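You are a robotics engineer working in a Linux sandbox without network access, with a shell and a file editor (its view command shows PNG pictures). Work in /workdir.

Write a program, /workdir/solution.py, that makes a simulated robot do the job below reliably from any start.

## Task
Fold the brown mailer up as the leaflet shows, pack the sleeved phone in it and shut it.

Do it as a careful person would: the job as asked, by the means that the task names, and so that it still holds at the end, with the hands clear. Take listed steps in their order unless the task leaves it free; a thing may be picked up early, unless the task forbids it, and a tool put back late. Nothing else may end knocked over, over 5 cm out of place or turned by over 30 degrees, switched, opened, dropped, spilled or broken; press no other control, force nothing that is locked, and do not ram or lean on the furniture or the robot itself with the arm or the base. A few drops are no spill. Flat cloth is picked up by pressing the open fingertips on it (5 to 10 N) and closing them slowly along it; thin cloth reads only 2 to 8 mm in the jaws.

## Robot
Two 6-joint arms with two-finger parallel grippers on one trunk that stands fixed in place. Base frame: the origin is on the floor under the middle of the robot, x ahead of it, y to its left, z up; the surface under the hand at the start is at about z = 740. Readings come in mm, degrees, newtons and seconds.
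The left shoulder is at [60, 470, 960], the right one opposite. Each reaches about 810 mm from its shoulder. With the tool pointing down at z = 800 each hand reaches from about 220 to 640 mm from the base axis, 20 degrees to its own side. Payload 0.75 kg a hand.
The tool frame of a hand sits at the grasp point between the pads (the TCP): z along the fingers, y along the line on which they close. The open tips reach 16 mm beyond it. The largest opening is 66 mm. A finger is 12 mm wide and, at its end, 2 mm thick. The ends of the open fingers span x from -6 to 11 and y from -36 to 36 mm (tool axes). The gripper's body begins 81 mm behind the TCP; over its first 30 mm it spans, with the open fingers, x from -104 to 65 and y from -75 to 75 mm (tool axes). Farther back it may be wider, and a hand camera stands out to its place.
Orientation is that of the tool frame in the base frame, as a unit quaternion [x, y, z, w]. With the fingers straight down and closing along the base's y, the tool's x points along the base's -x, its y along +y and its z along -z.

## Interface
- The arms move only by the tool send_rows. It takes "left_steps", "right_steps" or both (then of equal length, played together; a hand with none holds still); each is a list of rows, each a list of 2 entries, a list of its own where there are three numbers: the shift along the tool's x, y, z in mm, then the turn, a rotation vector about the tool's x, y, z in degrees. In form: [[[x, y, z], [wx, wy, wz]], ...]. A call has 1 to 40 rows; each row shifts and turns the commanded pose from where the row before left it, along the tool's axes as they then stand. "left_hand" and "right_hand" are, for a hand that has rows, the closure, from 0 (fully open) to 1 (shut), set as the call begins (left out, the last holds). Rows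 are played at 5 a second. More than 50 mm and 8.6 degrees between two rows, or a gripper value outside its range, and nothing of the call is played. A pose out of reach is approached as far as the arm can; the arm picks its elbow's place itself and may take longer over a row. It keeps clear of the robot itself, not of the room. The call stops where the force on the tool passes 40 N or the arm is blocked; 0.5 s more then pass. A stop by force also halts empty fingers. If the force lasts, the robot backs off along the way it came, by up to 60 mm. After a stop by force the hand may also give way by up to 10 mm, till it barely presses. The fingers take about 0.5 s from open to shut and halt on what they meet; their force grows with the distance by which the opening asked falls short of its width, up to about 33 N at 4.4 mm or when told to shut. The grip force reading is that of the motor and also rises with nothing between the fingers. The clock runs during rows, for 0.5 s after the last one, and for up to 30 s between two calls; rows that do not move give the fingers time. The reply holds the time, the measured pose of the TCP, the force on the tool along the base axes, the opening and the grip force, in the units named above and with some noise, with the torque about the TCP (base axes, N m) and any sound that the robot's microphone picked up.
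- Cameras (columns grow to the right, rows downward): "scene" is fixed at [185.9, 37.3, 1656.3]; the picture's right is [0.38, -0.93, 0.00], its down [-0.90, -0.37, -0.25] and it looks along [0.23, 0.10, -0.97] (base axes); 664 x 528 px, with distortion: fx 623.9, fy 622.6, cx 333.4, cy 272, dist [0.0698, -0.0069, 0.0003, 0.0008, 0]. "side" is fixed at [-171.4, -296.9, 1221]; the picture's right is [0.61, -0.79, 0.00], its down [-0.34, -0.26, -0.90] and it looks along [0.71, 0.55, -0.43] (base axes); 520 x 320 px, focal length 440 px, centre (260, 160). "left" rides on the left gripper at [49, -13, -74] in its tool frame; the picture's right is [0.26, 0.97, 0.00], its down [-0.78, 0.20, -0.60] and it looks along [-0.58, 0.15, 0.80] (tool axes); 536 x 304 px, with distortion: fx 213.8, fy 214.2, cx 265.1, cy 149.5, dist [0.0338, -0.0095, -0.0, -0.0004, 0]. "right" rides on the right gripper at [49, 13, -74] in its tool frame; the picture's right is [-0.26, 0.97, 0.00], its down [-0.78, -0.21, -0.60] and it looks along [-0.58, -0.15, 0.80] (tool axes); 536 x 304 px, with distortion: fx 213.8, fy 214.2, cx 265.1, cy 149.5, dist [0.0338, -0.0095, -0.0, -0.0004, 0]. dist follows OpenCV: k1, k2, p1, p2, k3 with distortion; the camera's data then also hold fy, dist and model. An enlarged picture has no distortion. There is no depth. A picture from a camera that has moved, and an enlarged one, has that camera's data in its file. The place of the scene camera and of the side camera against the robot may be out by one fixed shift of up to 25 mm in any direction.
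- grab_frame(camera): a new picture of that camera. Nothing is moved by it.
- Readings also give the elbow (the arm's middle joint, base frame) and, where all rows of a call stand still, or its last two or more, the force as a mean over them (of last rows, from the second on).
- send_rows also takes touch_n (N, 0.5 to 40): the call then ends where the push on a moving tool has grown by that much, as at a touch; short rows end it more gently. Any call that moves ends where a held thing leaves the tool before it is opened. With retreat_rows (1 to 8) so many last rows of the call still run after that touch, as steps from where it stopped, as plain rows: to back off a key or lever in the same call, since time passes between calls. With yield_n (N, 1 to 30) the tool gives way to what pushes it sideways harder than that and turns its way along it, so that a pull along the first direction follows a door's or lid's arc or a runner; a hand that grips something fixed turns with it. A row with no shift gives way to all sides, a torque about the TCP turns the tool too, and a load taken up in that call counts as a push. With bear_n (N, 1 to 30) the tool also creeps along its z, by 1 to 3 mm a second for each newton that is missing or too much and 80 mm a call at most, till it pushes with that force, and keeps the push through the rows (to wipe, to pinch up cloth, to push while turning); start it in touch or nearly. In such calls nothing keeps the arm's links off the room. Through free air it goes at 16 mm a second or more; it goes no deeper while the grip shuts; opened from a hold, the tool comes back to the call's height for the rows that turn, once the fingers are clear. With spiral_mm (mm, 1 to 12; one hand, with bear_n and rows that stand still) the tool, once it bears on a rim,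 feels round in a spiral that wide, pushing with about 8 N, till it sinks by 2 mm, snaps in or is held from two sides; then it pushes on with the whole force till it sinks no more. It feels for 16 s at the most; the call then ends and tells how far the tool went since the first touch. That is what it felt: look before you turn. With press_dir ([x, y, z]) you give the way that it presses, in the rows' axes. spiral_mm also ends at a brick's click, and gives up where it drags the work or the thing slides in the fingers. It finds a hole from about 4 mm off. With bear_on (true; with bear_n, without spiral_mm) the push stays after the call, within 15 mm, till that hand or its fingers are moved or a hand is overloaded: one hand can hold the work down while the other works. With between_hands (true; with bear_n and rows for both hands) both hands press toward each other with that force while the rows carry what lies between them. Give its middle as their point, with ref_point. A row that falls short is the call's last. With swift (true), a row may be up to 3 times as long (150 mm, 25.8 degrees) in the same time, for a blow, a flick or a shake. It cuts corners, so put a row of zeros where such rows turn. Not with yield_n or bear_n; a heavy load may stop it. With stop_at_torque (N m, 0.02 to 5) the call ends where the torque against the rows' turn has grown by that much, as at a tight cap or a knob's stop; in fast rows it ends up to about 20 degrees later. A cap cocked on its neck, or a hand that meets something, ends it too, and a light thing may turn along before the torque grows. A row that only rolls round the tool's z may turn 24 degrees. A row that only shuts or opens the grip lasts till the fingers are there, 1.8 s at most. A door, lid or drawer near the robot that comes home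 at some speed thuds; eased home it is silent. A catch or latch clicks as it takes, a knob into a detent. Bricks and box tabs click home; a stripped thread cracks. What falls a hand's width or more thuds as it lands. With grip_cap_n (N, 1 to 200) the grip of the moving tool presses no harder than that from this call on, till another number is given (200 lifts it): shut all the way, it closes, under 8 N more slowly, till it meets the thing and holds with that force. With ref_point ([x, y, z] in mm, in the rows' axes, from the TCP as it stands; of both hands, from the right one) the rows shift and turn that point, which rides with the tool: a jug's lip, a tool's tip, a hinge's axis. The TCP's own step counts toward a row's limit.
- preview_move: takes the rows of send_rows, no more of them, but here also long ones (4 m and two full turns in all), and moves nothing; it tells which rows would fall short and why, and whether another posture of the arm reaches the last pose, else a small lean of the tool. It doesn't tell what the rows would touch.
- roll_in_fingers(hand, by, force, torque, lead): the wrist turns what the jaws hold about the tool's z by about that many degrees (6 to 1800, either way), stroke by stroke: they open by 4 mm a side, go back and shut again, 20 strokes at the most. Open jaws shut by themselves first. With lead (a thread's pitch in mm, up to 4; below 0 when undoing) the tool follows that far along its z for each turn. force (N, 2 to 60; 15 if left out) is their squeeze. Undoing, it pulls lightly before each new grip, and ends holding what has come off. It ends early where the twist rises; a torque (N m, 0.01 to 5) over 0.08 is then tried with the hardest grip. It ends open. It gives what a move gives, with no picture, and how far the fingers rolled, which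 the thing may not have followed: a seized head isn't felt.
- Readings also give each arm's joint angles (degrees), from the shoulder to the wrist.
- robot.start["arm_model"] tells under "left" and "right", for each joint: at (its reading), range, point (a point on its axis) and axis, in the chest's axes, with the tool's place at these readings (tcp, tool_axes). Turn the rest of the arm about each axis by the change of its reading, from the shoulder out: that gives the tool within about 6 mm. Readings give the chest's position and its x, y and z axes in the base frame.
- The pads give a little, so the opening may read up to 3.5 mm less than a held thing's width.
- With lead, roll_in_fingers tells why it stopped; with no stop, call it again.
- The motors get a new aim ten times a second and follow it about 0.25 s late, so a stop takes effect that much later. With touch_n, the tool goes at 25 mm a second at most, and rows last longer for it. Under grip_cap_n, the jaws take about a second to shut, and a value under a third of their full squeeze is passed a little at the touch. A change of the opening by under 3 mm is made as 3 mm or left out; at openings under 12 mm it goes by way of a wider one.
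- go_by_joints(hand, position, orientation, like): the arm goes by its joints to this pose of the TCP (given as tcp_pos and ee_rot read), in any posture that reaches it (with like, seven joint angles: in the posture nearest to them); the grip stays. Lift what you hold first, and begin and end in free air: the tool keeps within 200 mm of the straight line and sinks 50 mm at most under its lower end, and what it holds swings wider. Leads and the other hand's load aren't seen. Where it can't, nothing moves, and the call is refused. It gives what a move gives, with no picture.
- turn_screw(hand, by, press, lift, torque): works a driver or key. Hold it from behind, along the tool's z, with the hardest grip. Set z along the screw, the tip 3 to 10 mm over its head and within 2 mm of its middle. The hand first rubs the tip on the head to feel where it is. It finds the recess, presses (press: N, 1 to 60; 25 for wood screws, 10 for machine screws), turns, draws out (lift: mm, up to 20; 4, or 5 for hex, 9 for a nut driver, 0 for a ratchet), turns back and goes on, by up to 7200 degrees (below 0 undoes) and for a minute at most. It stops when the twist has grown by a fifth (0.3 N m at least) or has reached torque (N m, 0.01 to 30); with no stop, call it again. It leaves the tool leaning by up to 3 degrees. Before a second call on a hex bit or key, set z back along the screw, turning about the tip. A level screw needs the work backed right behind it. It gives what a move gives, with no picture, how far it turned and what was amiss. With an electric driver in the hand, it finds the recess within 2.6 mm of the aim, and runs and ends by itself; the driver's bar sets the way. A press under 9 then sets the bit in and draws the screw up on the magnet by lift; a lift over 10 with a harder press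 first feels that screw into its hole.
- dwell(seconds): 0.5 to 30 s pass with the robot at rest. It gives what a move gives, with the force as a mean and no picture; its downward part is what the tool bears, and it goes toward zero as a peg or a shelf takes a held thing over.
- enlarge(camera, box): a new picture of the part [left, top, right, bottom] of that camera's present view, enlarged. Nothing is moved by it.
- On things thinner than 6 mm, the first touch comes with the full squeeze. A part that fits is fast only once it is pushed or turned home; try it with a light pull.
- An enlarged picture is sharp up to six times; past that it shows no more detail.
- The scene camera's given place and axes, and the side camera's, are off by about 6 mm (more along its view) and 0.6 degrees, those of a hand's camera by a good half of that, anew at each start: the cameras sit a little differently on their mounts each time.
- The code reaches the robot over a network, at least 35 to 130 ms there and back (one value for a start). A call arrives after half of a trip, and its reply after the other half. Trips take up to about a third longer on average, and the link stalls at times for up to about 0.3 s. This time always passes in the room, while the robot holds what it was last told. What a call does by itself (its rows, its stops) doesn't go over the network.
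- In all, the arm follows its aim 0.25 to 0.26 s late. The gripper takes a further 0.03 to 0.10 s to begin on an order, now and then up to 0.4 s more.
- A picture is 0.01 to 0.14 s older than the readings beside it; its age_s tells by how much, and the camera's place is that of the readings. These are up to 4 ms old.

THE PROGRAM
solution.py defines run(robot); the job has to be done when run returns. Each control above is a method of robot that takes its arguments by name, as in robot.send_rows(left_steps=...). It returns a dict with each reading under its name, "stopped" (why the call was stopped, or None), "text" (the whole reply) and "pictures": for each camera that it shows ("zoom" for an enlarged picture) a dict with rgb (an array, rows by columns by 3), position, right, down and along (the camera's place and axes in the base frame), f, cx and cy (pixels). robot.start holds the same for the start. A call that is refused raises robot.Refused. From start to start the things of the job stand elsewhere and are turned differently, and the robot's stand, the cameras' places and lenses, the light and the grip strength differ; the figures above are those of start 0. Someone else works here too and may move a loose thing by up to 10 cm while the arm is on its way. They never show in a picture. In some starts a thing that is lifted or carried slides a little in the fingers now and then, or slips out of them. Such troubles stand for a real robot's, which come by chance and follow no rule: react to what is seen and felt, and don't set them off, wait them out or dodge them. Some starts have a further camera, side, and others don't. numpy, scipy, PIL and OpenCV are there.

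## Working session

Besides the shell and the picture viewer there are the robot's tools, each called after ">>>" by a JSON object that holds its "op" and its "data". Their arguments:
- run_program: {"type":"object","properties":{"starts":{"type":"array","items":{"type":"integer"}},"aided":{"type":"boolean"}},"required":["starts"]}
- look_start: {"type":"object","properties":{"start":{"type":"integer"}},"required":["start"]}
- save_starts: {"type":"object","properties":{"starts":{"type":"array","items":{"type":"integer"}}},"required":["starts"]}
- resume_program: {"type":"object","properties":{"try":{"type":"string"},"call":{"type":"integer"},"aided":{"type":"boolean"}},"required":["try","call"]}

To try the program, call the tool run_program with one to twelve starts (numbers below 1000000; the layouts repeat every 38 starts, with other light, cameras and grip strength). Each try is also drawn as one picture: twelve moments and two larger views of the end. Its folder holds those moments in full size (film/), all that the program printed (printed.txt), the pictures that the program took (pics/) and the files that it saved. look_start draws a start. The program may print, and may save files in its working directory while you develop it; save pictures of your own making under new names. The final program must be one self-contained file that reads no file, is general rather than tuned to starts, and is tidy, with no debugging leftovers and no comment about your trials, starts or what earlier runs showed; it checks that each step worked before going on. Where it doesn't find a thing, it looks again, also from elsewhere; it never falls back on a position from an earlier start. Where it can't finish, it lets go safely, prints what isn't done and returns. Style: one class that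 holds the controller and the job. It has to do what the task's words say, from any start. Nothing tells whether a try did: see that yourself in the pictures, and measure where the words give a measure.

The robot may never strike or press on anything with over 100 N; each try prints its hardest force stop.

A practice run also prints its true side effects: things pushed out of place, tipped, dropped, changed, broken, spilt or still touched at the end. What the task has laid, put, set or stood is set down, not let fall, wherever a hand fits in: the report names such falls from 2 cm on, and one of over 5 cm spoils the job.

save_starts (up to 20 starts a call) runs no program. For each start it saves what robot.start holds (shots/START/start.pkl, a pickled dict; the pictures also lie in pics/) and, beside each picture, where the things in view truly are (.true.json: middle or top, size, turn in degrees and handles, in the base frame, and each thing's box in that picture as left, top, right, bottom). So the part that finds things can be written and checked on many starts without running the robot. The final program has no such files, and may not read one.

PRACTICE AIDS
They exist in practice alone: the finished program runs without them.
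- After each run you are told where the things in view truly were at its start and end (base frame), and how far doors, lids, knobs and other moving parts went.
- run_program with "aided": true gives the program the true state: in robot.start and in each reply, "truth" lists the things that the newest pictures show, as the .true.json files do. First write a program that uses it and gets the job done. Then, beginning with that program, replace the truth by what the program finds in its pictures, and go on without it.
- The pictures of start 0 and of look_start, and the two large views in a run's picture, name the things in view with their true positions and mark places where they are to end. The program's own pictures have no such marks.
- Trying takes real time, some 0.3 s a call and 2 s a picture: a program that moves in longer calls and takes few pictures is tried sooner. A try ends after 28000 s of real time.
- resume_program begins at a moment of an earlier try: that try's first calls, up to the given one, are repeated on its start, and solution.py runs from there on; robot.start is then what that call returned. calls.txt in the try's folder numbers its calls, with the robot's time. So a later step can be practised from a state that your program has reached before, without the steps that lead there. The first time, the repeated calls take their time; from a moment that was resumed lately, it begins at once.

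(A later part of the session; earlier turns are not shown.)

```bash
cd /workdir; wc -l src/*.py solution.py; cat src/g_job.py src/z_tail.py
```

```text
   290 src/a_base.py
   303 src/b_vision.py
   250 src/c_motion.py
   189 src/d_look.py
   431 src/e_ops.py
   162 src/f_lid.py
   265 src/g_job.py
     4 src/z_tail.py
  1850 solution.py
  3744 total

    # ------------------------------------------------------------ the job

    def attempt(self, what, done, step, look, tries=8):
        """Repeat a step, and look at its result, till it has worked."""
        for number in range(tries):
            if done():
                return
            if number:
                print(f'{what}: once more')
            try:
                step()
            except (Trouble, self.robot.Refused) as trouble:
                print(f'{what}: {trouble}')
                self.withdraw()
            look()
        if not done():
            raise Trouble(f'could not {what}')

    def fold(self, what, creases, least, step, dragged=()):
        """Bend some creases till their angles add up to enough; others may be dragged along."""
        self.attempt(what, lambda: sum(self.angle[name] for name in creases) >= least, step,
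                     lambda: self.look(*creases, *dragged))

    def station(self, x, y, mm=14, degrees=5):
        """Bring the mailer to a place where its lid points away from the robot:
        by its front wall with one hand or the other, else with both hands."""
        def step():
            route, wall = self.route(goal), inv(self.box) @ self.frame('front')
            rightward = wrap(yaw_of(self.box) + 90) > 30 or y < self.box[1, 3] - 20
            for hand in HANDS[::-1] if rightward else HANDS:
                track, room = self.grip_track(hand, apply(wall, (END[hand] * 30, -78, MID)), 0, route)
                if room > 0 and self.angle['lid'] < 25 and hand not in failed:
                    failed.add(hand)
                    self.carry(hand, track)
                    failed.clear()
                    break
            else:
                failed.clear()
                self.tow(route)
            self.box = goal

        failed = set()
        goal, = self.keep_clear([on_table(x, y, -90)], self.angle)
        self.attempt('move the mailer', lambda: near(self.box, goal, mm, degrees), step, self.look)

    def park_tray(self):
        """Slide the tray aside, out of the way of the flaps."""
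        def goal():
            width = apply(self.tray, TRAY)[:, 1].max() - self.tray[1, 3]
            x, y = np.clip(self.tray[0, 3], 360, 400), min(self.tray[1, 3], -222 - width)
            return on_table(x, y, yaw_of(self.tray))

        def step():
            self.find_phone()
            if not self.tray_moved:
                self.tray_place = self.tray
            phone = [(x, y, 0) for x in (-28, 0, 28) for y in np.linspace(-63, 63, 9)]
            self.carry_tray(goal(), np.vstack([apply(self.phone, phone), apply(self.box, EDGE_POINT)]))
            self.tray_moved = True

        self.find_tray()
        self.tray_place = self.tray
        self.attempt('slide the tray aside', lambda: near(self.tray, goal(), 14, 14), step, self.find_tray)

    def lay_blank(self, mm, degrees):
        """Bring the flat blank to the middle of the table, with its lid to the left."""
        goal, = self.keep_clear([on_table(345, 8, 0)], {'front': 90})
        self.attempt('lay the blank ready', lambda: near(self.box, goal, mm, degrees),
                     lambda: self.slide_blank(goal), self.find_blank, 16)

    def prepare(self):
        """Learn the room and the arms, clear the middle of the table and lay the blank there."""
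        for hand in sorted(HANDS, key=lambda hand: -SIDE[hand] * self.where(hand)[1, 3]):
            self.jump(hand, self.rest_pose(hand))
        self.survey()
        self.find_limits()
        self.park_tray()
        self.find_blank()
        self.lay_blank(12, 4)
        self.survey()

    def raise_walls(self):
        """Stand the front and back walls up. The tuck flap is tipped up too, as a handle for the back wall."""
        def lift_front():
            self.lay_blank(26, 8)
            hand = 'left' if self.box[1, 3] > 45 else 'right'
            self.pry(hand, (SIDE[hand] * 45, -HALF_WIDTH), 90, 90, WALL)

        def lift_tuck():
            self.pry('left', (0, TUCK_CREASE), -90, -90, TUCK)

        def raise_front():
            self.hold('left', (0, 0, CARD), aim(-90, 45))
            self.raise_flap('right', (-25, -HALF_WIDTH), 90, aim(90, 48, 90), lambda angle: span((WALL,), (angle,)),
                            self.angle['front'], 145, 6.2)
            self.leave('left', 20)

        def lift_back():
            self.hold('right', (0, 8, CARD), aim(90, 55))
            self.raise_flap('left', (0, HALF_WIDTH), -90, aim(-90, 48, -90), self.lid_edge,
                            self.angle['back'], 90, 1.6, overlap=20)
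            self.leave('right', 20)

        def raise_back():
            self.station(318, np.clip(self.box[1, 3], 70, LANE), 12, 4)
            self.hold('right', (118, -6, CARD), aim(180, 43), 18)
            self.raise_back('left', min(26, next(forces)))
            self.leave('right', 10)

        forces = itertools.count(17, 3)
        self.fold('lift the front wall', ['front'], 8, lift_front)
        self.fold('lift the tuck flap', ['tuck'], 8, lift_tuck)
        self.fold('raise the front wall', ['front'], 78, raise_front, ['left front ear', 'right front ear'])
        self.fold('lift the back wall', ['back'], 30, lift_back)
        self.fold('raise the back wall', ['back'], 83, raise_back, ['left back ear', 'right back ear'])

    def fold_ears(self):
        """Fold the four ears in, while the other hand holds the mailer."""
        def step():
            self.station(368, 15, 16, 6)
            self.hold_side(OTHER[hand])
            push(hand)
            self.leave(OTHER[hand], 10)

        for hand in HANDS[::-1]:
            for wall, push in (('back', self.fold_back_ear), ('front', self.fold_front_ear)):
                ear = f'{hand} {wall} ear'
                self.angle[ear] = min(self.angle[ear], 0)   # raising a wall only bends its ears outward
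                self.fold(f'fold the {ear}', [ear], 72, step)

    def fold_side(self, hand):
        """Stand a side flap up, roll it over the ears and latch its tabs in the base."""
        def lift():
            self.station(350, 20 + s * 20)
            self.pry(hand, (s * INNER_CREASE, -8), 90 + s * 90, -s * 90, INNER)

        def stand():
            self.station(350, 20 + s * 20, 20, 6)
            self.hold(other, (-s * 32, -8, CARD), leaning(-s * 22, -5, -90), 0)
            self.raise_side(hand)
            self.leave(other, 10)

        def stand_up():
            self.fold(f'lift the {hand} side flap', flap, 8, lift)
            self.fold(f'raise the {hand} side wall', flap, 85, stand)

        def rolled():
            return self.angle[f'{hand} outer'] >= 80

        def latch():
            stand_up()
            self.station(350, 20 + s * 20, 20, 6)
            self.hold_side(other)
            if rolled():
                self.enter(hand, self.astride(hand, z=65), 34, out=60, up=30)
                self.glide(hand, self.astride(hand), 8)
            else:
                self.clicks = 0
                self.roll_over(hand)
            self.pinch_wall(hand)
            self.seat_tabs(hand)
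            self.leave(other, 10)

        def press_home():
            nonlocal pressed
            self.hold(hand, (s * 81, 0, 46), aim(90 + s * 90, 32), 40, 20)
            self.leave(hand, 10)
            pressed = True

        s, other, flap, pressed = END[hand], OTHER[hand], SIDE_FLAP[hand], False
        stand_up()
        self.attempt(f'latch the {hand} side wall', lambda: rolled() and self.clicks >= 2, latch,
                     lambda: self.look(*flap))
        for name in flap + [f'{hand} front ear', f'{hand} back ear']:
            self.angle[name] = 90
            self.fixed.add(name)
        self.attempt(f'press the {hand} side wall home', lambda: pressed, press_home, self.look)

    def fold_sides(self):
        for hand in HANDS[::-1]:
            self.fold_side(hand)

    def pack_phone(self):
        """Bring the mailer near the tray and move the phone into it."""
        def inside():
            return (abs(apply(inv(self.box), self.phone[:3, 3])[:2]) < (30, 28)).all()

        def step():
            self.station(365, -5)
            self.find_phone(170)
            self.pack('right')

        def look():
            self.look()
            self.find_phone()

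        self.find_phone()
        self.attempt('pack the phone', inside, step, look)

    def shut_lid(self):
        """Bend the wings and the tuck flap of the lid, and shut it with all three inside."""
        def wing():
            self.station(365, 0, 25, 8)
            self.clamp_lid(OTHER[hand])
            self.fold_wing(hand)
            self.unclamp(OTHER[hand])

        def bend():
            self.station(370, -8, 14, 6)
            self.bend_tuck('right', next(angles))

        def lower():
            self.station(370, -8, 18, 7)
            self.hold('left', (-89, -27, RIM), aim(0, 45), 30)
            self.lower_lid('right')

        def shut():
            self.station(366, -8, 30, 12)
            self.hold_hinge('left')
            self.look('lid')
            self.tuck_in('right')

        angles = itertools.count(94, 4)
        for hand in HANDS:
            self.fold(f'bend the {hand} wing', [f'{hand} wing'], 78, wing)
        self.look('tuck', 'lid')
        self.fold('bend the tuck flap', ['tuck'], 41, bend, ['lid'])
        self.fold('lower the lid', ['lid'], 28, lower)
        self.fold('shut the lid', ['lid'], 86, shut, ['tuck'])

    def return_tray(self):
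        """Slide the mailer out of the tray's place, and the tray back."""
        def make_room():
            goal = on_table(self.box[0, 3], clear + 15, yaw_of(self.box))
            self.drag({'left': self.finger_track('left', (0, 0, 47), between(self.box, goal))}, 10)
            self.box = goal

        def home():
            half_turns = round((yaw_of(self.tray) - yaw_of(self.tray_place)) / 180)
            return self.tray_place @ pose(turn=rot(z=180 * half_turns))

        clear = apply(self.tray_place, TRAY)[:, 1].max() + 140
        self.attempt('slide the mailer aside', lambda: self.box[1, 3] > clear, make_room, self.look)
        self.find_tray()
        self.attempt('slide the tray back', lambda: near(self.tray, home(), 14, 14),
                     lambda: self.carry_tray(home(), self.box[None, :3, 3]), self.find_tray)

    def run(self):
        """Do the whole job; if it cannot be finished, let go and tell what is left."""
        stages = {'make room for the work': self.prepare,
                  'raise the front and back walls': self.raise_walls,
                  'fold the ears in': self.fold_ears,
                  'latch the side walls': self.fold_sides,
                  'pack the phone': self.pack_phone,
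                  'shut the lid': self.shut_lid,
                  'put the tray back': self.return_tray}
        try:
            for what, stage in list(stages.items()):
                stage()
                del stages[what]
            print('The phone is packed and the mailer is shut.')
        except Exception as trouble:
            print(f'Gave up: {trouble}. Not done: {", ".join(stages)}.')
            self.withdraw()


def run(robot):
    MailerJob(robot).run()
```

```bash
cd /workdir; cat src/f_lid.py
```

```text
    # ------------------------------------------------------------ packing and shutting

    def pack(self, hand):
        """Take the phone by its long sides, carry it in from the side and lay it in the mailer."""
        def at(x, y, z):
            return self.at((x, y, z), leaning(0, -13, 90 + s * 90))

        s = END[hand]
        grip = place(apply(self.phone, (0, 0, 14)), aim(s * ((s * yaw_of(self.phone) + 90) % 180), 90))
        self.contact[hand] = TIP
        self.enter(hand, above(grip, 40), OPEN, out=0, up=60)
        self.creep(hand, grip, 5, 1, NO_FORCE, 3, touch_n=20)
        self.stay(hand, 7, grip=0, grip_cap_n=20)
        self.dbg('gripped', hand)
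        if not 49 < self.opening(hand) < 62:
            raise Trouble('the fingers missed the phone')
        self.force[hand] = np.array([0, 0, 2.])
        try:
            for stop in (above(grip, 28), at(s * 190, -22, 44), at(s * 190, -22, 77), at(0, -19, 77), at(0, -17, 56)):
                self.glide(hand, stop, 16, 5, loaded=True)
                self.dbg('carried', hand)
                if self.opening(hand) < 45:
                    raise Trouble('the phone slipped out of the fingers')
            self.creep(hand, at(0, 2, 20), 4, 1, self.force[hand], 3, loaded=True)
        except Trouble:
            if self.opening(hand) > 45:                     # set the phone down on what is under it
                self.shift(hand, (0, 0, TABLE + 12 - apply(self.where(hand), TIP)[2]), 4, loaded=True, touch_n=12)
            raise
        self.dbg('down', hand)
        self.stay(hand, 3, (0, 0, -3), loaded=True)
        self.dbg('set', hand)
        self.stay(hand, 4, NO_FORCE, grip=OPEN, grip_cap_n=FULL_SQUEEZE)
        self.dbg('open', hand)
        self.glide(hand, at(0, 0, 36), 5)
        self.glide(hand, at(0, -22, 66), 8)
        self.gate[hand] = at(s * 200, -30, 100)
        self.leave(hand)

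    def clamp_lid(self, hand):
        """Hold the upright lid by its top and bear down on it, so that the mailer cannot turn."""
        s, lid = END[hand], self.frame('lid')
        target = lid @ place((-s * 8, 200, MID), rot(-90) @ leaning(s * 35, 0, 90 + s * 90))
        self.contact[hand] = TIP
        self.enter(hand, target @ pose((0, 0, -60)), 40, out=60, up=30)
        self.glide(hand, target, 10)
        self.stay(hand, 5, grip=0)
        self.bear(hand, (0, 0, -14))

    def unclamp(self, hand):
        self.stay(hand, 3, NO_FORCE)
        self.stay(hand, 4, grip=40)
        self.back_off(hand, 60, 15)
        self.leave(hand)

    def fold_wing(self, hand):
        """Push a wing of the upright lid in from the side."""
        def axes(angle):
            return leaning(s * 52, np.interp(angle, (0, 90, 160), (12, 0, -12)), -90)

        s = END[hand]
        self.push_round(hand, f'{hand} wing', (s * 109, 168, 0), axes, 158, 4)

    def bend_tuck(self, hand, last):
        """Pinch the end of the tuck flap and turn it about its crease while the lid stands upright."""
        def at(angle):
            return self.frame('tuck', tuck=angle) @ place((s * 57, 224, MID), aim(-90 - s * 68, 0, -s * 90))

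        s, first = END[hand], self.angle['tuck']
        self.contact[hand] = TIP
        self.enter(hand, at(first) @ pose((0, 0, -50)), 44, out=60, up=30)
        self.glide(hand, at(first), 10)
        self.stay(hand, 5, grip=0)
        self.dbg('pinched', hand)
        if self.opening(hand) < .8:
            raise Trouble('the fingers missed the tuck flap')
        self.force[hand] = np.array([0, 0, -4.])
        self.follow(hand, [at(a) for a in steps(first, last, 4)])
        self.wait(12)
        self.dbg('held', hand)
        self.follow(hand, [at(a) for a in steps(last, .6 * last, 5)])
        self.stay(hand, 4, NO_FORCE, grip=16)
        self.back_off(hand, 50, 12)
        self.dbg('off', hand)
        self.set_gate(hand, 60, 40)
        self.leave(hand)

    def lower_lid(self, hand):
        """Bring the lid well down, with its corner between the fingertips. The other
        hand, which holds the mailer, makes way before the lid's wing reaches it."""
        def at(lid):
            axes = self.along(leaning(s * 16, np.interp(lid, (30, 64), (0, -6)), heading))
            return place(apply(self.frame('tuck', lid=lid), (0, TUCK_CREASE + 11, 2)), axes, self.contact[hand])

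        def push(lid):
            return self.along((0, -np.interp(lid, (10, 35), (2.5, 0)), -np.interp(lid, (10, 45), (5, 3))))

        def lead(start, end, calls):
            angles = steps(start, end, 3)
            self.bend(hand, [at(a) for a in angles], [push(a) for a in angles], calls)

        s, first, opening = END[hand], self.angle['lid'], 18
        heading = 90 + s * 90
        self.contact[hand] = fingertip(-np.sign(aim(heading, 90)[1, 1]), opening)
        self.enter(hand, above(at(first), 30), opening, out=60, up=20)
        self.glide(hand, above(at(first), -1), 4)
        self.stay(hand, 4, (0, 0, -5))
        self.dbg('bend', hand)
        lead(first, 40, 3)
        self.leave(OTHER[hand], 10)
        lead(40, 64, 2)
        self.wait(10)
        self.dbg('held', hand)
        self.force[hand] = NO_FORCE
        self.follow(hand, [at(a) for a in steps(64, 32, 4)])
        self.shift(hand, (0, 0, 25))
        self.leave(hand)

    def hold_hinge(self, hand):
        """Bear on the lowered lid next to its hinge."""
        s, lid = END[hand], self.angle['lid']
        spot = (s * 34, LID_CREASE + np.interp(lid, (40, 53), (8, 4.5)), 0)
        position = apply(inv(self.box) @ self.frame('lid', lid=max(48, lid)), spot)
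        self.hold(hand, position, leaning(s * 47, 0, 90 + s * 90), 0, 5)
        self.stay(hand, 4, self.along((0, -4, -16)))
        self.dbg('backed', hand)

    def tuck_in(self, hand):
        """Straddle the corner of the lid: one finger pushes the tuck flap in, the other the lid down.
        The other hand, which bears on the hinge, goes once the lid is shut."""
        def at(name, y, z, lid, tuck=0):
            axes = self.along(leaning(s * 10, -np.interp(lid, (64, 76, 90), (14, 23, 25)), heading))
            return place(apply(self.frame(name, lid=lid, tuck=tuck), (0, y, z)), axes, self.contact[hand])

        def lead(*stages):
            """Tool poses and forces that take the lid and the tuck flap through pairs of angles."""
            shapes = [start + (end - start) * t for start, end in zip(np.array(stages), np.array(stages[1:]))
                      for t in steps(0, 1, 1 / (abs(end - start) / (3, 5)).max())]
            return ([at('tuck', TUCK_CREASE + 25, -.5, a, b) for a, b in shapes],
                    [max(0, b - tuck) * .13 * self.frame('tuck', lid=a, tuck=b)[:3, 2] - (0, 0, 2 * (a > 60))
                     for a, b in shapes])

        s, lid, tuck, opening = END[hand], self.angle['lid'], self.angle['tuck'], 40
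        if lid > 66:
            raise Trouble('the lid is too low for its flap to swing in')
        heading = 90 + s * 90
        front = -np.sign(aim(heading, 90)[1, 1])
        self.contact[hand] = fingertip(front, opening)
        poses, forces = lead((lid, tuck - 25), (lid, tuck), (max(lid, 54), tuck + 8))
        self.enter(hand, above(poses[0], 25), opening, out=60, up=30)
        self.glide(hand, poses[0], 8)
        self.bend(hand, poses, forces, 2)
        self.bend(hand, *lead((max(lid, 54), tuck + 8), (max(lid, 59), 90), (63, 107), (72, 105), (76, 100)), 6)
        self.contact[hand] = fingertip(-front, opening)
        poses = [at('lid', y, 0, 76) for y in (171, 175, 179, 183)] + [at('lid', 183, 0, a) for a in steps(76, 92, 2)]
        self.bend(hand, poses, [(0, 0, -3)] * len(poses), 3)
        self.bear(hand, (0, 0, -10))
        self.dbg('pressed', hand)
        self.leave(OTHER[hand], up=20)
        self.wait(10)
        self.dbg('shut', hand)
        self.leave(hand, up=40)
```

```bash
cd /workdir; cat src/d_look.py
```

```text
    # ------------------------------------------------------------ looking

    def take(self, name, reply, key):
        """A view from a picture of a camera, with the camera where it truly is."""
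        picture = reply['pictures'][key]
        view = make_view(picture, camera_frame(picture))
        if name in HANDS:
            view.readings = joints_for(name, view.frame @ inv(CAMERA_MOUNT[name]))
            view.frame = tool_pose(name, view.readings + self.zero[name]) @ self.mount[name]
        elif self.scene_frame is not None:
            view.frame = self.scene_frame
        return view

    def view(self, name):
        view = self.take(name, self.robot.grab_frame(camera=name), name)
        if name == 'scene':
            self.overview = view
        return view

    def close_view(self, hand, point, half_width):
        """An enlarged view of the surroundings of a point."""
        picture = self.robot.start['pictures'][hand]
        x, y, depth = apply(inv(self.where(hand) @ self.mount[hand]), point)
        size, scale = np.array(picture['rgb'].shape[1::-1]), picture['f'] / depth
        half = np.minimum(scale * half_width * np.array([1, .8]), size / 2)
        middle = np.clip((picture['cx'] + scale * x, picture['cy'] + scale * y), half, size - half)
        box = np.r_[middle - half, middle + half].astype(int).tolist()
        return self.take(hand, self.robot.enlarge(camera=hand, box=box), 'zoom')

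    def view_down(self, spot, height):
        """A view from the right hand, held over a spot on the table."""
        x, y = spot
        position = np.array([np.clip(x - 35, 270, 410), min(y, -110), TABLE + height])
        self.swing('right', facing(position, (x, y, TABLE), 0), grip=OPEN)
        self.stay('right', 2)
        view = self.view('right')
        self.leave('right')
        return view

    def find_blank(self):
        """Find the flat blank anywhere on the table: from above, else with the hands' cameras."""
        slack = {'box': (20, 5), 'camera': (.1, .01)}
        for name in ('scene',) + HANDS:
            view = self.view(name)
            box, quality = search(view, mailer_solids({}), ('card',), on_table(380, 60, 0), 360, range(0, 360, 4), 6)
            if quality > .35:
                self.box, *_, share = fit([view], box, self.angle, slack, (8, 4, 2, 2))
                if share > .35:
                    return view
        raise Trouble('the blank was not found')

    def survey(self):
        """Photograph the flat blank from many postures, and learn from that where the arms and cameras truly are."""
        for _ in range(3):
            self.find_blank()
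            before = self.box
            shots = {hand: self.photograph(hand) for hand in HANDS}
            scene = self.find_blank()
            if norm(self.box[:3, 3] - before[:3, 3]) < 3 and min(map(len, shots.values())) >= 3:
                self.surveys.append((before, shots))
                self.adjust(scene)
                return
        raise Trouble('the cameras could not be matched to the blank')

    def photograph(self, hand):
        """A hand's joint readings and its camera's frame over the blank, from each posture that shows enough of it."""
        s, centre, shots = SIDE[hand], apply(self.box, BLANK_MIDDLE), []
        anchor = np.array([np.clip(centre[0], 330, 390), s * np.clip(s * centre[1], 30, 230), TABLE])
        slack = {'box': (.01, .01), 'camera': (20, 6)}
        for azimuth, dip, roll in SURVEY:
            position = anchor - aim(-s * azimuth, dip)[:, 2] * (140 + .4 * norm(anchor - centre))
            target = facing(position, centre, s * roll)
            if self.room(hand, [target]) > 3:
                self.swing(hand, target)
                self.stay(hand, 1)
                view = self.view(hand)
                view.frame = sight(view, self.box)
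                _, _, (frame,), share = fit([view], self.box, self.angle, slack, (16, 8, 4, 2, 2, 2))
                self.note('shot', hand, share)
                if share > .75:
                    shots.append((view.readings, inv(self.box) @ frame))
        self.leave(hand)
        return shots

    def adjust(self, scene):
        """Solve for the zeros of the joints, the mounts of the hands' cameras and the places of the surveyed
        blanks. The last of those then tells where the scene camera is."""
        def unpack(x):
            arms = dict(zip(HANDS, x[:24].reshape(2, 12)))
            moves = zip(self.surveys, x[24:].reshape(-1, 3))
            return ({hand: arm[:6] for hand, arm in arms.items()},
                    {hand: CAMERA_MOUNT[hand] @ pose(arm[6:9], rot(*arm[9:])) for hand, arm in arms.items()},
                    [box @ pose((a, b, 0), rot(z=c)) for (box, _), (a, b, c) in moves])

        def misses(x):
            zeros, mounts, boxes = unpack(x)
            rows = [.4 * x / sigma]
            for (box, (_, shots)), hand in itertools.product(zip(boxes, self.surveys), HANDS):
                for q, frame in shots[hand]:
                    seen, expected = box @ frame, tool_pose(hand, q + zeros[hand]) @ mounts[hand]
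                    rows += [apply(seen - expected, (0, 0, 110)), 2 * rotvec(seen[:3, :3] @ expected[:3, :3].T)]
            return np.concatenate(rows)

        sigma = np.array(([.5, .7, .7, 2, 2, 2] + [2.5] * 3 + [.3] * 3) * 2 + [30, 30, 5] * len(self.surveys))
        result = least_squares(misses, np.zeros(len(sigma)), loss='soft_l1', f_scale=1.5, x_scale=sigma)
        self.note('adjust', result.fun[len(sigma):].std(), result.x)
        zeros, self.mount, (*_, box) = unpack(result.x)
        for hand in HANDS:
            self.goal[hand] = self.goal[hand] + zeros[hand] - self.zero[hand]
        self.zero = zeros
        scene.frame = camera_frame(self.robot.start['pictures']['scene'])
        seen, _ = search(scene, mailer_solids({}), ('card',), box, 90, range(-4, 5), 3)
        seen, *_ = fit([scene], seen, self.angle, {'box': (20, 5), 'camera': (.1, .01)}, (6, 3, 2))
        scene.frame = box @ inv(seen) @ scene.frame
        slack = {'box': (.01, .01), 'camera': (15, .6)}
        self.box, _, (self.scene_frame,), _ = fit([scene], box, self.angle, slack, (3, 2, 2))

    def find_limits(self):
        """Learn where the table begins, and where the leaflet stands on it."""
        view, xs = self.view('scene'), np.arange(420, 760, 2)
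        nearby = table_map(view, range(160, 320, 4), range(-260, 460, 4))
        self.edge = 160 + 4 * np.argmax(is_kind(nearby, 'table').sum(1) > 25)
        paper = np.uint8(is_kind(table_map(view, xs, ACROSS), 'paper'))
        for x, y, _ in apply(self.box, EDGE_POINT):         # the blurred edge of the card has the hue of paper
            cv2.circle(paper, (round((y - ACROSS[0]) / 2), round((x - xs[0]) / 2)), 4, 0, -1)
        paper = cv2.morphologyEx(paper, cv2.MORPH_OPEN, square(3))
        count, labels, stats, _ = cv2.connectedComponentsWithStats(cv2.dilate(paper, square(9)))
        taken = np.zeros_like(paper)
        taken[-1] = 1
        for label in range(1, count):
            if stats[label, cv2.CC_STAT_AREA] > 2400:
                cv2.fillConvexPoly(taken, cv2.convexHull(cv2.findNonZero(paper & (labels == label))), 1)
        self.far = xs[cv2.dilate(taken, np.ones((1, 13), np.uint8)).argmax(0)]

    def find_thing(self, name, solid, kinds, height):
        """Find a thing on the table: from above, else with the right hand's camera from
        several places. Given a height, the hand then measures its place from there."""
        for y in (None, -330, -200, -60, 100):
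            view = self.view('scene') if y is None else self.view_down((380, y), 240)
            found, quality = search(view, [solid], kinds, on_table(380, -150, 0), 360, range(0, 180, 6), 6)
            if quality > .3 and height:
                view = self.view_down(found[:2, 3], height)
                found, quality = search(view, [solid], kinds, found, 80, range(-90, 90, 4), 4)
            self.note(name, found[:2, 3], yaw_of(found), quality)
            if quality > .3:
                return search(view, [solid], kinds, found, 6, range(-4, 5), 1)[0]
        raise Trouble(f'the {name} was not found')

    def find_tray(self):
        self.tray = self.find_thing('tray', TRAY, ('tray',) + PHONE_KINDS, 230)

    def find_phone(self, height=None):
        self.phone = self.find_thing('phone', PHONE, PHONE_KINDS, height)

    def look(self, *creases):
        """Find the mailer's place and the angles of its creases anew; the named ones may have turned far.
        It is sought where it was, then farther and farther off, and at last with the hands' cameras."""
        free = [hand for hand in HANDS if self.gate[hand] is None]
        shapes = [self.angle] + [{**self.angle, name: angle} for name in creases[:1] for angle in (45, 88)]
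        searches = [('scene', 0, 0), ('scene', 132, 40)] + [(camera, 320, 180) for camera in ['scene'] + free]
        for camera, reach, turn in searches:
            box, first = self.box, self.view(camera)
            if reach:
                finds = [search(first, mailer_solids(shape), ('card',), box, reach, range(-turn, turn + 1, 4), 4)
                         for shape in shapes]
                box, _ = max(finds, key=lambda find: find[1])
            views = [first] + [self.close_view(hand, apply(box, (0, 40, 50)), 230) for hand in free]
            box, angles = bend_to_match(views, box, self.angle, creases)
            flat = {name for name, frame in panel_frames(box, angles).items() if frame[2, 2] > .998}
            slack = {name: 10 if name in creases else .5 if name in flat else 3
                     for name in PANELS if name not in self.fixed}
            slack.update(box=(8, 4), camera=(1, .25))
            box, angles, _, share = fit(views, box, angles, slack, (8, 5, 3, 2, 2))
            self.share = share
            if share > (.75 if reach else .85):
                self.box, self.angle = box, angles
                return
        raise Trouble('the mailer was not found')

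    def check_still(self):
        """Make sure that nothing has been moved since the last look from above."""
        before, now = self.overview, self.view('scene')
        things = is_kind(before.kinds, 'card', 'tray', *PHONE_KINDS)
        bare = is_kind(now.kinds, 'table', 'tray') & (now.kinds != before.kinds) & (now.rgb[..., 1] > .6 * now.bright)
        count = cv2.erode(np.uint8(things & bare), square(4)).sum()
        self.still = count
        if count > 80:
            raise Trouble('something was moved meanwhile')
```

```bash
cd /workdir; cat src/c_motion.py
```

```text
class MailerJob:
    """The controller of both arms and the job that they do."""

    def __init__(self, robot):
        self.robot = robot
        self.reply = robot.start
        self.zero = {h: np.zeros(6) for h in HANDS}         # true joint angles minus their readings
        self.mount = dict(CAMERA_MOUNT)                     # each hand's camera in its tool frame
        self.command = {}                                   # the pose that each arm was last told
        self.goal = {}                                      # the joint angles that it is meant to have
        self.heading = {}                                   # the way that each joint last turned
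        self.force = {}                                     # the force that each tool is meant to push with
        self.contact = {h: TIP for h in HANDS}              # the point of each tool that pushes
        self.gate = {h: None for h in HANDS}                # the way out for a hand that is at work
        for hand in HANDS:
            self.adopt(hand)
        self.surveys = []                                   # places of the blank, and the hands' shots of it
        self.scene_frame = None                             # where the scene camera truly is
        self.overview = None                                # its newest view
        self.edge = 270                                     # where the table begins
        self.far = np.full(len(ACROSS), 520)                # how far ahead it is free
        self.box = self.tray = self.phone = None            # where the things were last seen
        self.tray_place, self.tray_moved = None, False      # where the tray belongs
        self.angle = dict.fromkeys(PANELS, 0.)              # the angle of each panel's crease
        self.fixed = {'base'}                               # panels that can turn no more
        self.clicks = 0                                     # tabs that were heard to latch
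        self.slips = 0                                      # vain tries to tip the present flap up

    # ------------------------------------------------------------ moving the arms

    def opening(self, hand):
        return self.reply[hand + '_opening']

    def read_pose(self, hand):
        return pose(self.reply[hand + '_tcp_pos'], Rotation.from_quat(self.reply[hand + '_ee_rot']).as_matrix())

    def joints(self, hand):
        """The true joint angles of an arm."""
        return joints_for(hand, self.read_pose(hand)) + self.zero[hand]

    def where(self, hand):
        """The true pose of a tool."""
        return tool_pose(hand, self.joints(hand))

    def wanted(self, hand):
        """The pose that a tool is meant to have."""
        return tool_pose(hand, self.goal[hand])

    def holding(self, hand):
        """The command that a stop leaves behind: the one that holds the sagging arm where it is."""
        q = self.joints(hand)
        return tool_pose(hand, q - self.zero[hand] + overdrive(hand, q, 0, NO_FORCE, TIP))

    def adopt(self, hand):
        """Go on from the measured pose."""
        self.command[hand], self.goal[hand] = self.holding(hand), self.joints(hand)
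        self.heading[hand], self.force[hand] = np.zeros(6), NO_FORCE

    def solve(self, hand, target):
        q = joints_for(hand, target)
        if leeway(q) < 0:
            raise Trouble(f'a joint of the {hand} arm would pass its range')
        return q

    def room(self, hand, poses):
        """How far some tool poses keep from the ends of the joints' ranges, the stand and the leaflet."""
        least = np.inf
        for target in poses:
            x, _, z = apply(target, GRIPPER).T
            stand = np.maximum(x - STAND_FRONT, z - STAND_TOP).min()
            leaflet = (self.far.min() + LEAFLET_LEAN * (z - TABLE) - x).min()
            try:
                least = min(least, leeway(joints_for(hand, target)), stand / 2, leaflet / 2)
            except Trouble:
                return -99
        return least

    def commands(self, hand, path, forces=None):
        """The poses to command for a path of joint angles, pushing with the given forces (base axes)."""
        poses = []
        for q, force in zip(path, forces or [self.force[hand]] * len(path)):
            if abs(q - self.goal[hand]).max() > 60:
                raise Trouble(f'the {hand} wrist would flip')
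            self.heading[hand] = np.clip(self.heading[hand] + (q - self.goal[hand]) / .04, -1, 1)
            self.goal[hand], self.force[hand] = q, np.asarray(force, float)
            extra = overdrive(hand, q, self.heading[hand], self.force[hand], self.contact[hand])
            poses.append(tool_pose(hand, q - self.zero[hand] + extra))
        return poses

    def take_rows(self, todo):
        """As many rows as one call takes toward some commanded poses, and the pose that each row leads to."""
        rows, origin = {hand + '_steps': [] for hand in todo[0]}, []
        for index, poses in enumerate(todo):
            changes = [inv(self.command[hand]) @ poses[hand] for hand in poses]
            parts = max(math.ceil(max(norm(c[:3, 3]) / 49, norm(rotvec(c[:3, :3])) / 8.5, 1)) for c in changes)
            if len(origin) + parts > 40:
                break
            origin += [index] * parts
            for (hand, target), change in zip(poses.items(), changes):
                shift, turn = change[:3, 3] / parts, rotvec(change[:3, :3]) / parts
                rows[hand + '_steps'] += [[(rot(*turn * i).T @ shift).tolist(), turn.tolist()] for i in range(parts)]
                self.command[hand] = target
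        return rows, origin

    def send(self, commands, loaded=False, **options):
        """Play equally long lists of commanded poses for one hand or both. Card that slides
        out of the jaws ends a call; unless the hand is loaded, the move then goes on."""
        todo = [dict(zip(commands, poses)) for poses in zip(*commands.values())]
        while todo:
            rows, origin = self.take_rows(todo)
            self.reply = self.robot.send_rows(**rows, **options)
            self.clicks += str(self.reply.get('heard')).count('click')
            cause = self.reply['stopped'] or next((key for key in self.reply if 'out of reach' in key), None)
            if not cause:
                todo = todo[origin[-1] + 1:]
            elif 'left the tool' in cause and not loaded:
                row = re.search(r'row (\d+)', cause)
                done = origin[min(int(row[1]), len(origin)) - 1] if row else origin[-1]
                todo = [{**self.command, **poses} for poses in todo[done:]]
                self.command = {hand: self.holding(hand) for hand in HANDS}
            else:
                for hand in HANDS:
                    self.adopt(hand)
                raise Trouble(cause)

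    def play(self, hand, path, forces=None, grip=None, **options):
        """Go through joint angles, one a row; `grip` sets the opening."""
        if grip is not None:
            options[hand + '_hand'] = 1 - grip / OPEN
        self.send({hand: self.commands(hand, path, forces)}, **options)

    def follow(self, hand, poses, forces=None, **options):
        """Go through tool poses and let the arm settle at the last."""
        path = [self.solve(hand, target) for target in poses]
        self.play(hand, path + path[-1:], forces and forces + forces[-1:], **options)

    def glide(self, hand, target, mm=25, degrees=7, **options):
        """Go straight to a pose, by so much a row."""
        self.follow(hand, line(self.wanted(hand), target, mm, degrees), **options)

    def shift(self, hand, vector, mm=25, **options):
        self.glide(hand, pose(vector) @ self.wanted(hand), mm, **options)

    def back_off(self, hand, distance, mm):
        """Draw a hand back along its fingers."""
        self.shift(hand, -distance * self.wanted(hand)[:3, 2], mm)

    def stay(self, hand, rows=4, force=None, **options):
        """Keep the pose while the force changes or the fingers move."""
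        before = self.force[hand]
        after = before if force is None else np.array(force, float)
        forces = [before + (after - before) * min(1, (i + 1) / 3) for i in range(rows)]
        self.play(hand, [self.goal[hand]] * rows, forces, **options)

    def bear(self, hand, force, rows=4, **options):
        """Push with a force from where the hand has come to rest."""
        self.goal[hand] = self.joints(hand)
        self.stay(hand, rows, force, **options)

    def press(self, hand, target, force):
        """Set the fingertips down where a pose has them touch, and bear on that surface."""
        self.glide(hand, above(target, 6), 10)
        self.glide(hand, above(target, -2), 2)
        for _ in range(3):
            self.bear(hand, (0, 0, -force))
            if self.reply[hand + '_ft_force'][2] > force + 2:
                break

    def bend(self, hand, poses, forces, calls, **options):
        """Follow poses against a load, in several calls, and make up for the arm's give after each.
        Gives the shift that was needed for that."""
        extra = np.zeros(3)
        for part in np.array_split(np.arange(len(poses)), calls):
            self.follow(hand, [pose(extra) @ poses[i] for i in part], [forces[i] for i in part], **options)
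            short = apply(poses[part[-1]], self.contact[hand]) - apply(self.where(hand), self.contact[hand])
            extra = np.clip(extra + .7 * short, -10, 10)
            self.dbg('bend', hand)
        return extra

    def creep(self, hand, target, mm, degrees, force, calls, **options):
        """Go straight to a pose with a steady push, making up for the arm's give."""
        way = line(self.wanted(hand), target, mm, degrees)
        self.bend(hand, way, [force] * len(way), calls, **options)

    def swing(self, hand, target, **options):
        """Go to a pose by the joints, through free air."""
        start, end = self.goal[hand], self.solve(hand, target)
        count = max(1, math.ceil((abs(end - start) / (6, 6, 6, 10, 8, 12)).max()))
        path = [start + (end - start) * t for t in steps(0, count, 1) / count] + [end]
        self.play(hand, path, [NO_FORCE] * len(path), **options)

    def jump(self, hand, target):
        """Go to a pose by the robot's own joint move, which also sets the command anew."""
        q = self.solve(hand, target)
        command = tool_pose(hand, q - self.zero[hand])
        self.reply = self.robot.go_by_joints(
            hand=hand, position=command[:3, 3].tolist(),
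            orientation=Rotation.from_matrix(command[:3, :3]).as_quat().tolist(),
            like=np.insert(q - self.zero[hand], 2, 0).tolist())
        self.adopt(hand)
        self.command[hand], self.goal[hand] = command, q

    def wait(self, seconds):
        self.reply = self.robot.dwell(seconds=seconds)

    def rest_pose(self, hand):
        """Out of the scene camera's way, with the hand's camera on the middle of the table."""
        return facing(np.array([240., 300 * SIDE[hand], 950]), (365, 0, 780), 0)

    def set_gate(self, hand, out, up, target=None):
        """Put a hand's way out above a pose, or else its own, and to its own side."""
        self.gate[hand] = pose((0, out * SIDE[hand], up)) @ (self.wanted(hand) if target is None else target)

    def enter(self, hand, target, opening, out=120, up=80):
        """Come to a pose near the work from above and from the hand's own side."""
        self.set_gate(hand, out, up, target)
        self.swing(hand, self.gate[hand], grip=opening)
        self.glide(hand, target)
        if self.gate[OTHER[hand]] is None:
            self.check_still()

    def leave(self, hand, up=0):
        """Lift off the work, go out by the gate, and rest."""
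        if up:
            self.stay(hand, 3, NO_FORCE)
            self.shift(hand, (0, 0, up), 12)
        if self.gate[hand] is not None:
            self.glide(hand, self.gate[hand])
            self.gate[hand] = None
        self.contact[hand] = TIP
        self.swing(hand, self.rest_pose(hand), grip=OPEN)
        self.jump(hand, self.rest_pose(hand))

    def withdraw(self):
        """Let go, draw both hands back along their fingers and rest them."""
        for hand in sorted(HANDS, key=lambda hand: -self.where(hand)[2, 3]):
            self.gate[hand] = None
            if norm(self.where(hand)[:3, 3] - self.rest_pose(hand)[:3, 3]) < 25:
                continue
            try:
                self.bear(hand, NO_FORCE, grip=min(OPEN, self.opening(hand) + 12), grip_cap_n=FULL_SQUEEZE)
                self.back_off(hand, 50, 10)
                self.shift(hand, (0, 90 * SIDE[hand], 70))
            except (Trouble, self.robot.Refused) as trouble:
                print(f'drawing the {hand} hand back: {trouble}')
            with suppress(self.robot.Refused):
                self.jump(hand, self.rest_pose(hand))
            self.contact[hand] = TIP
```

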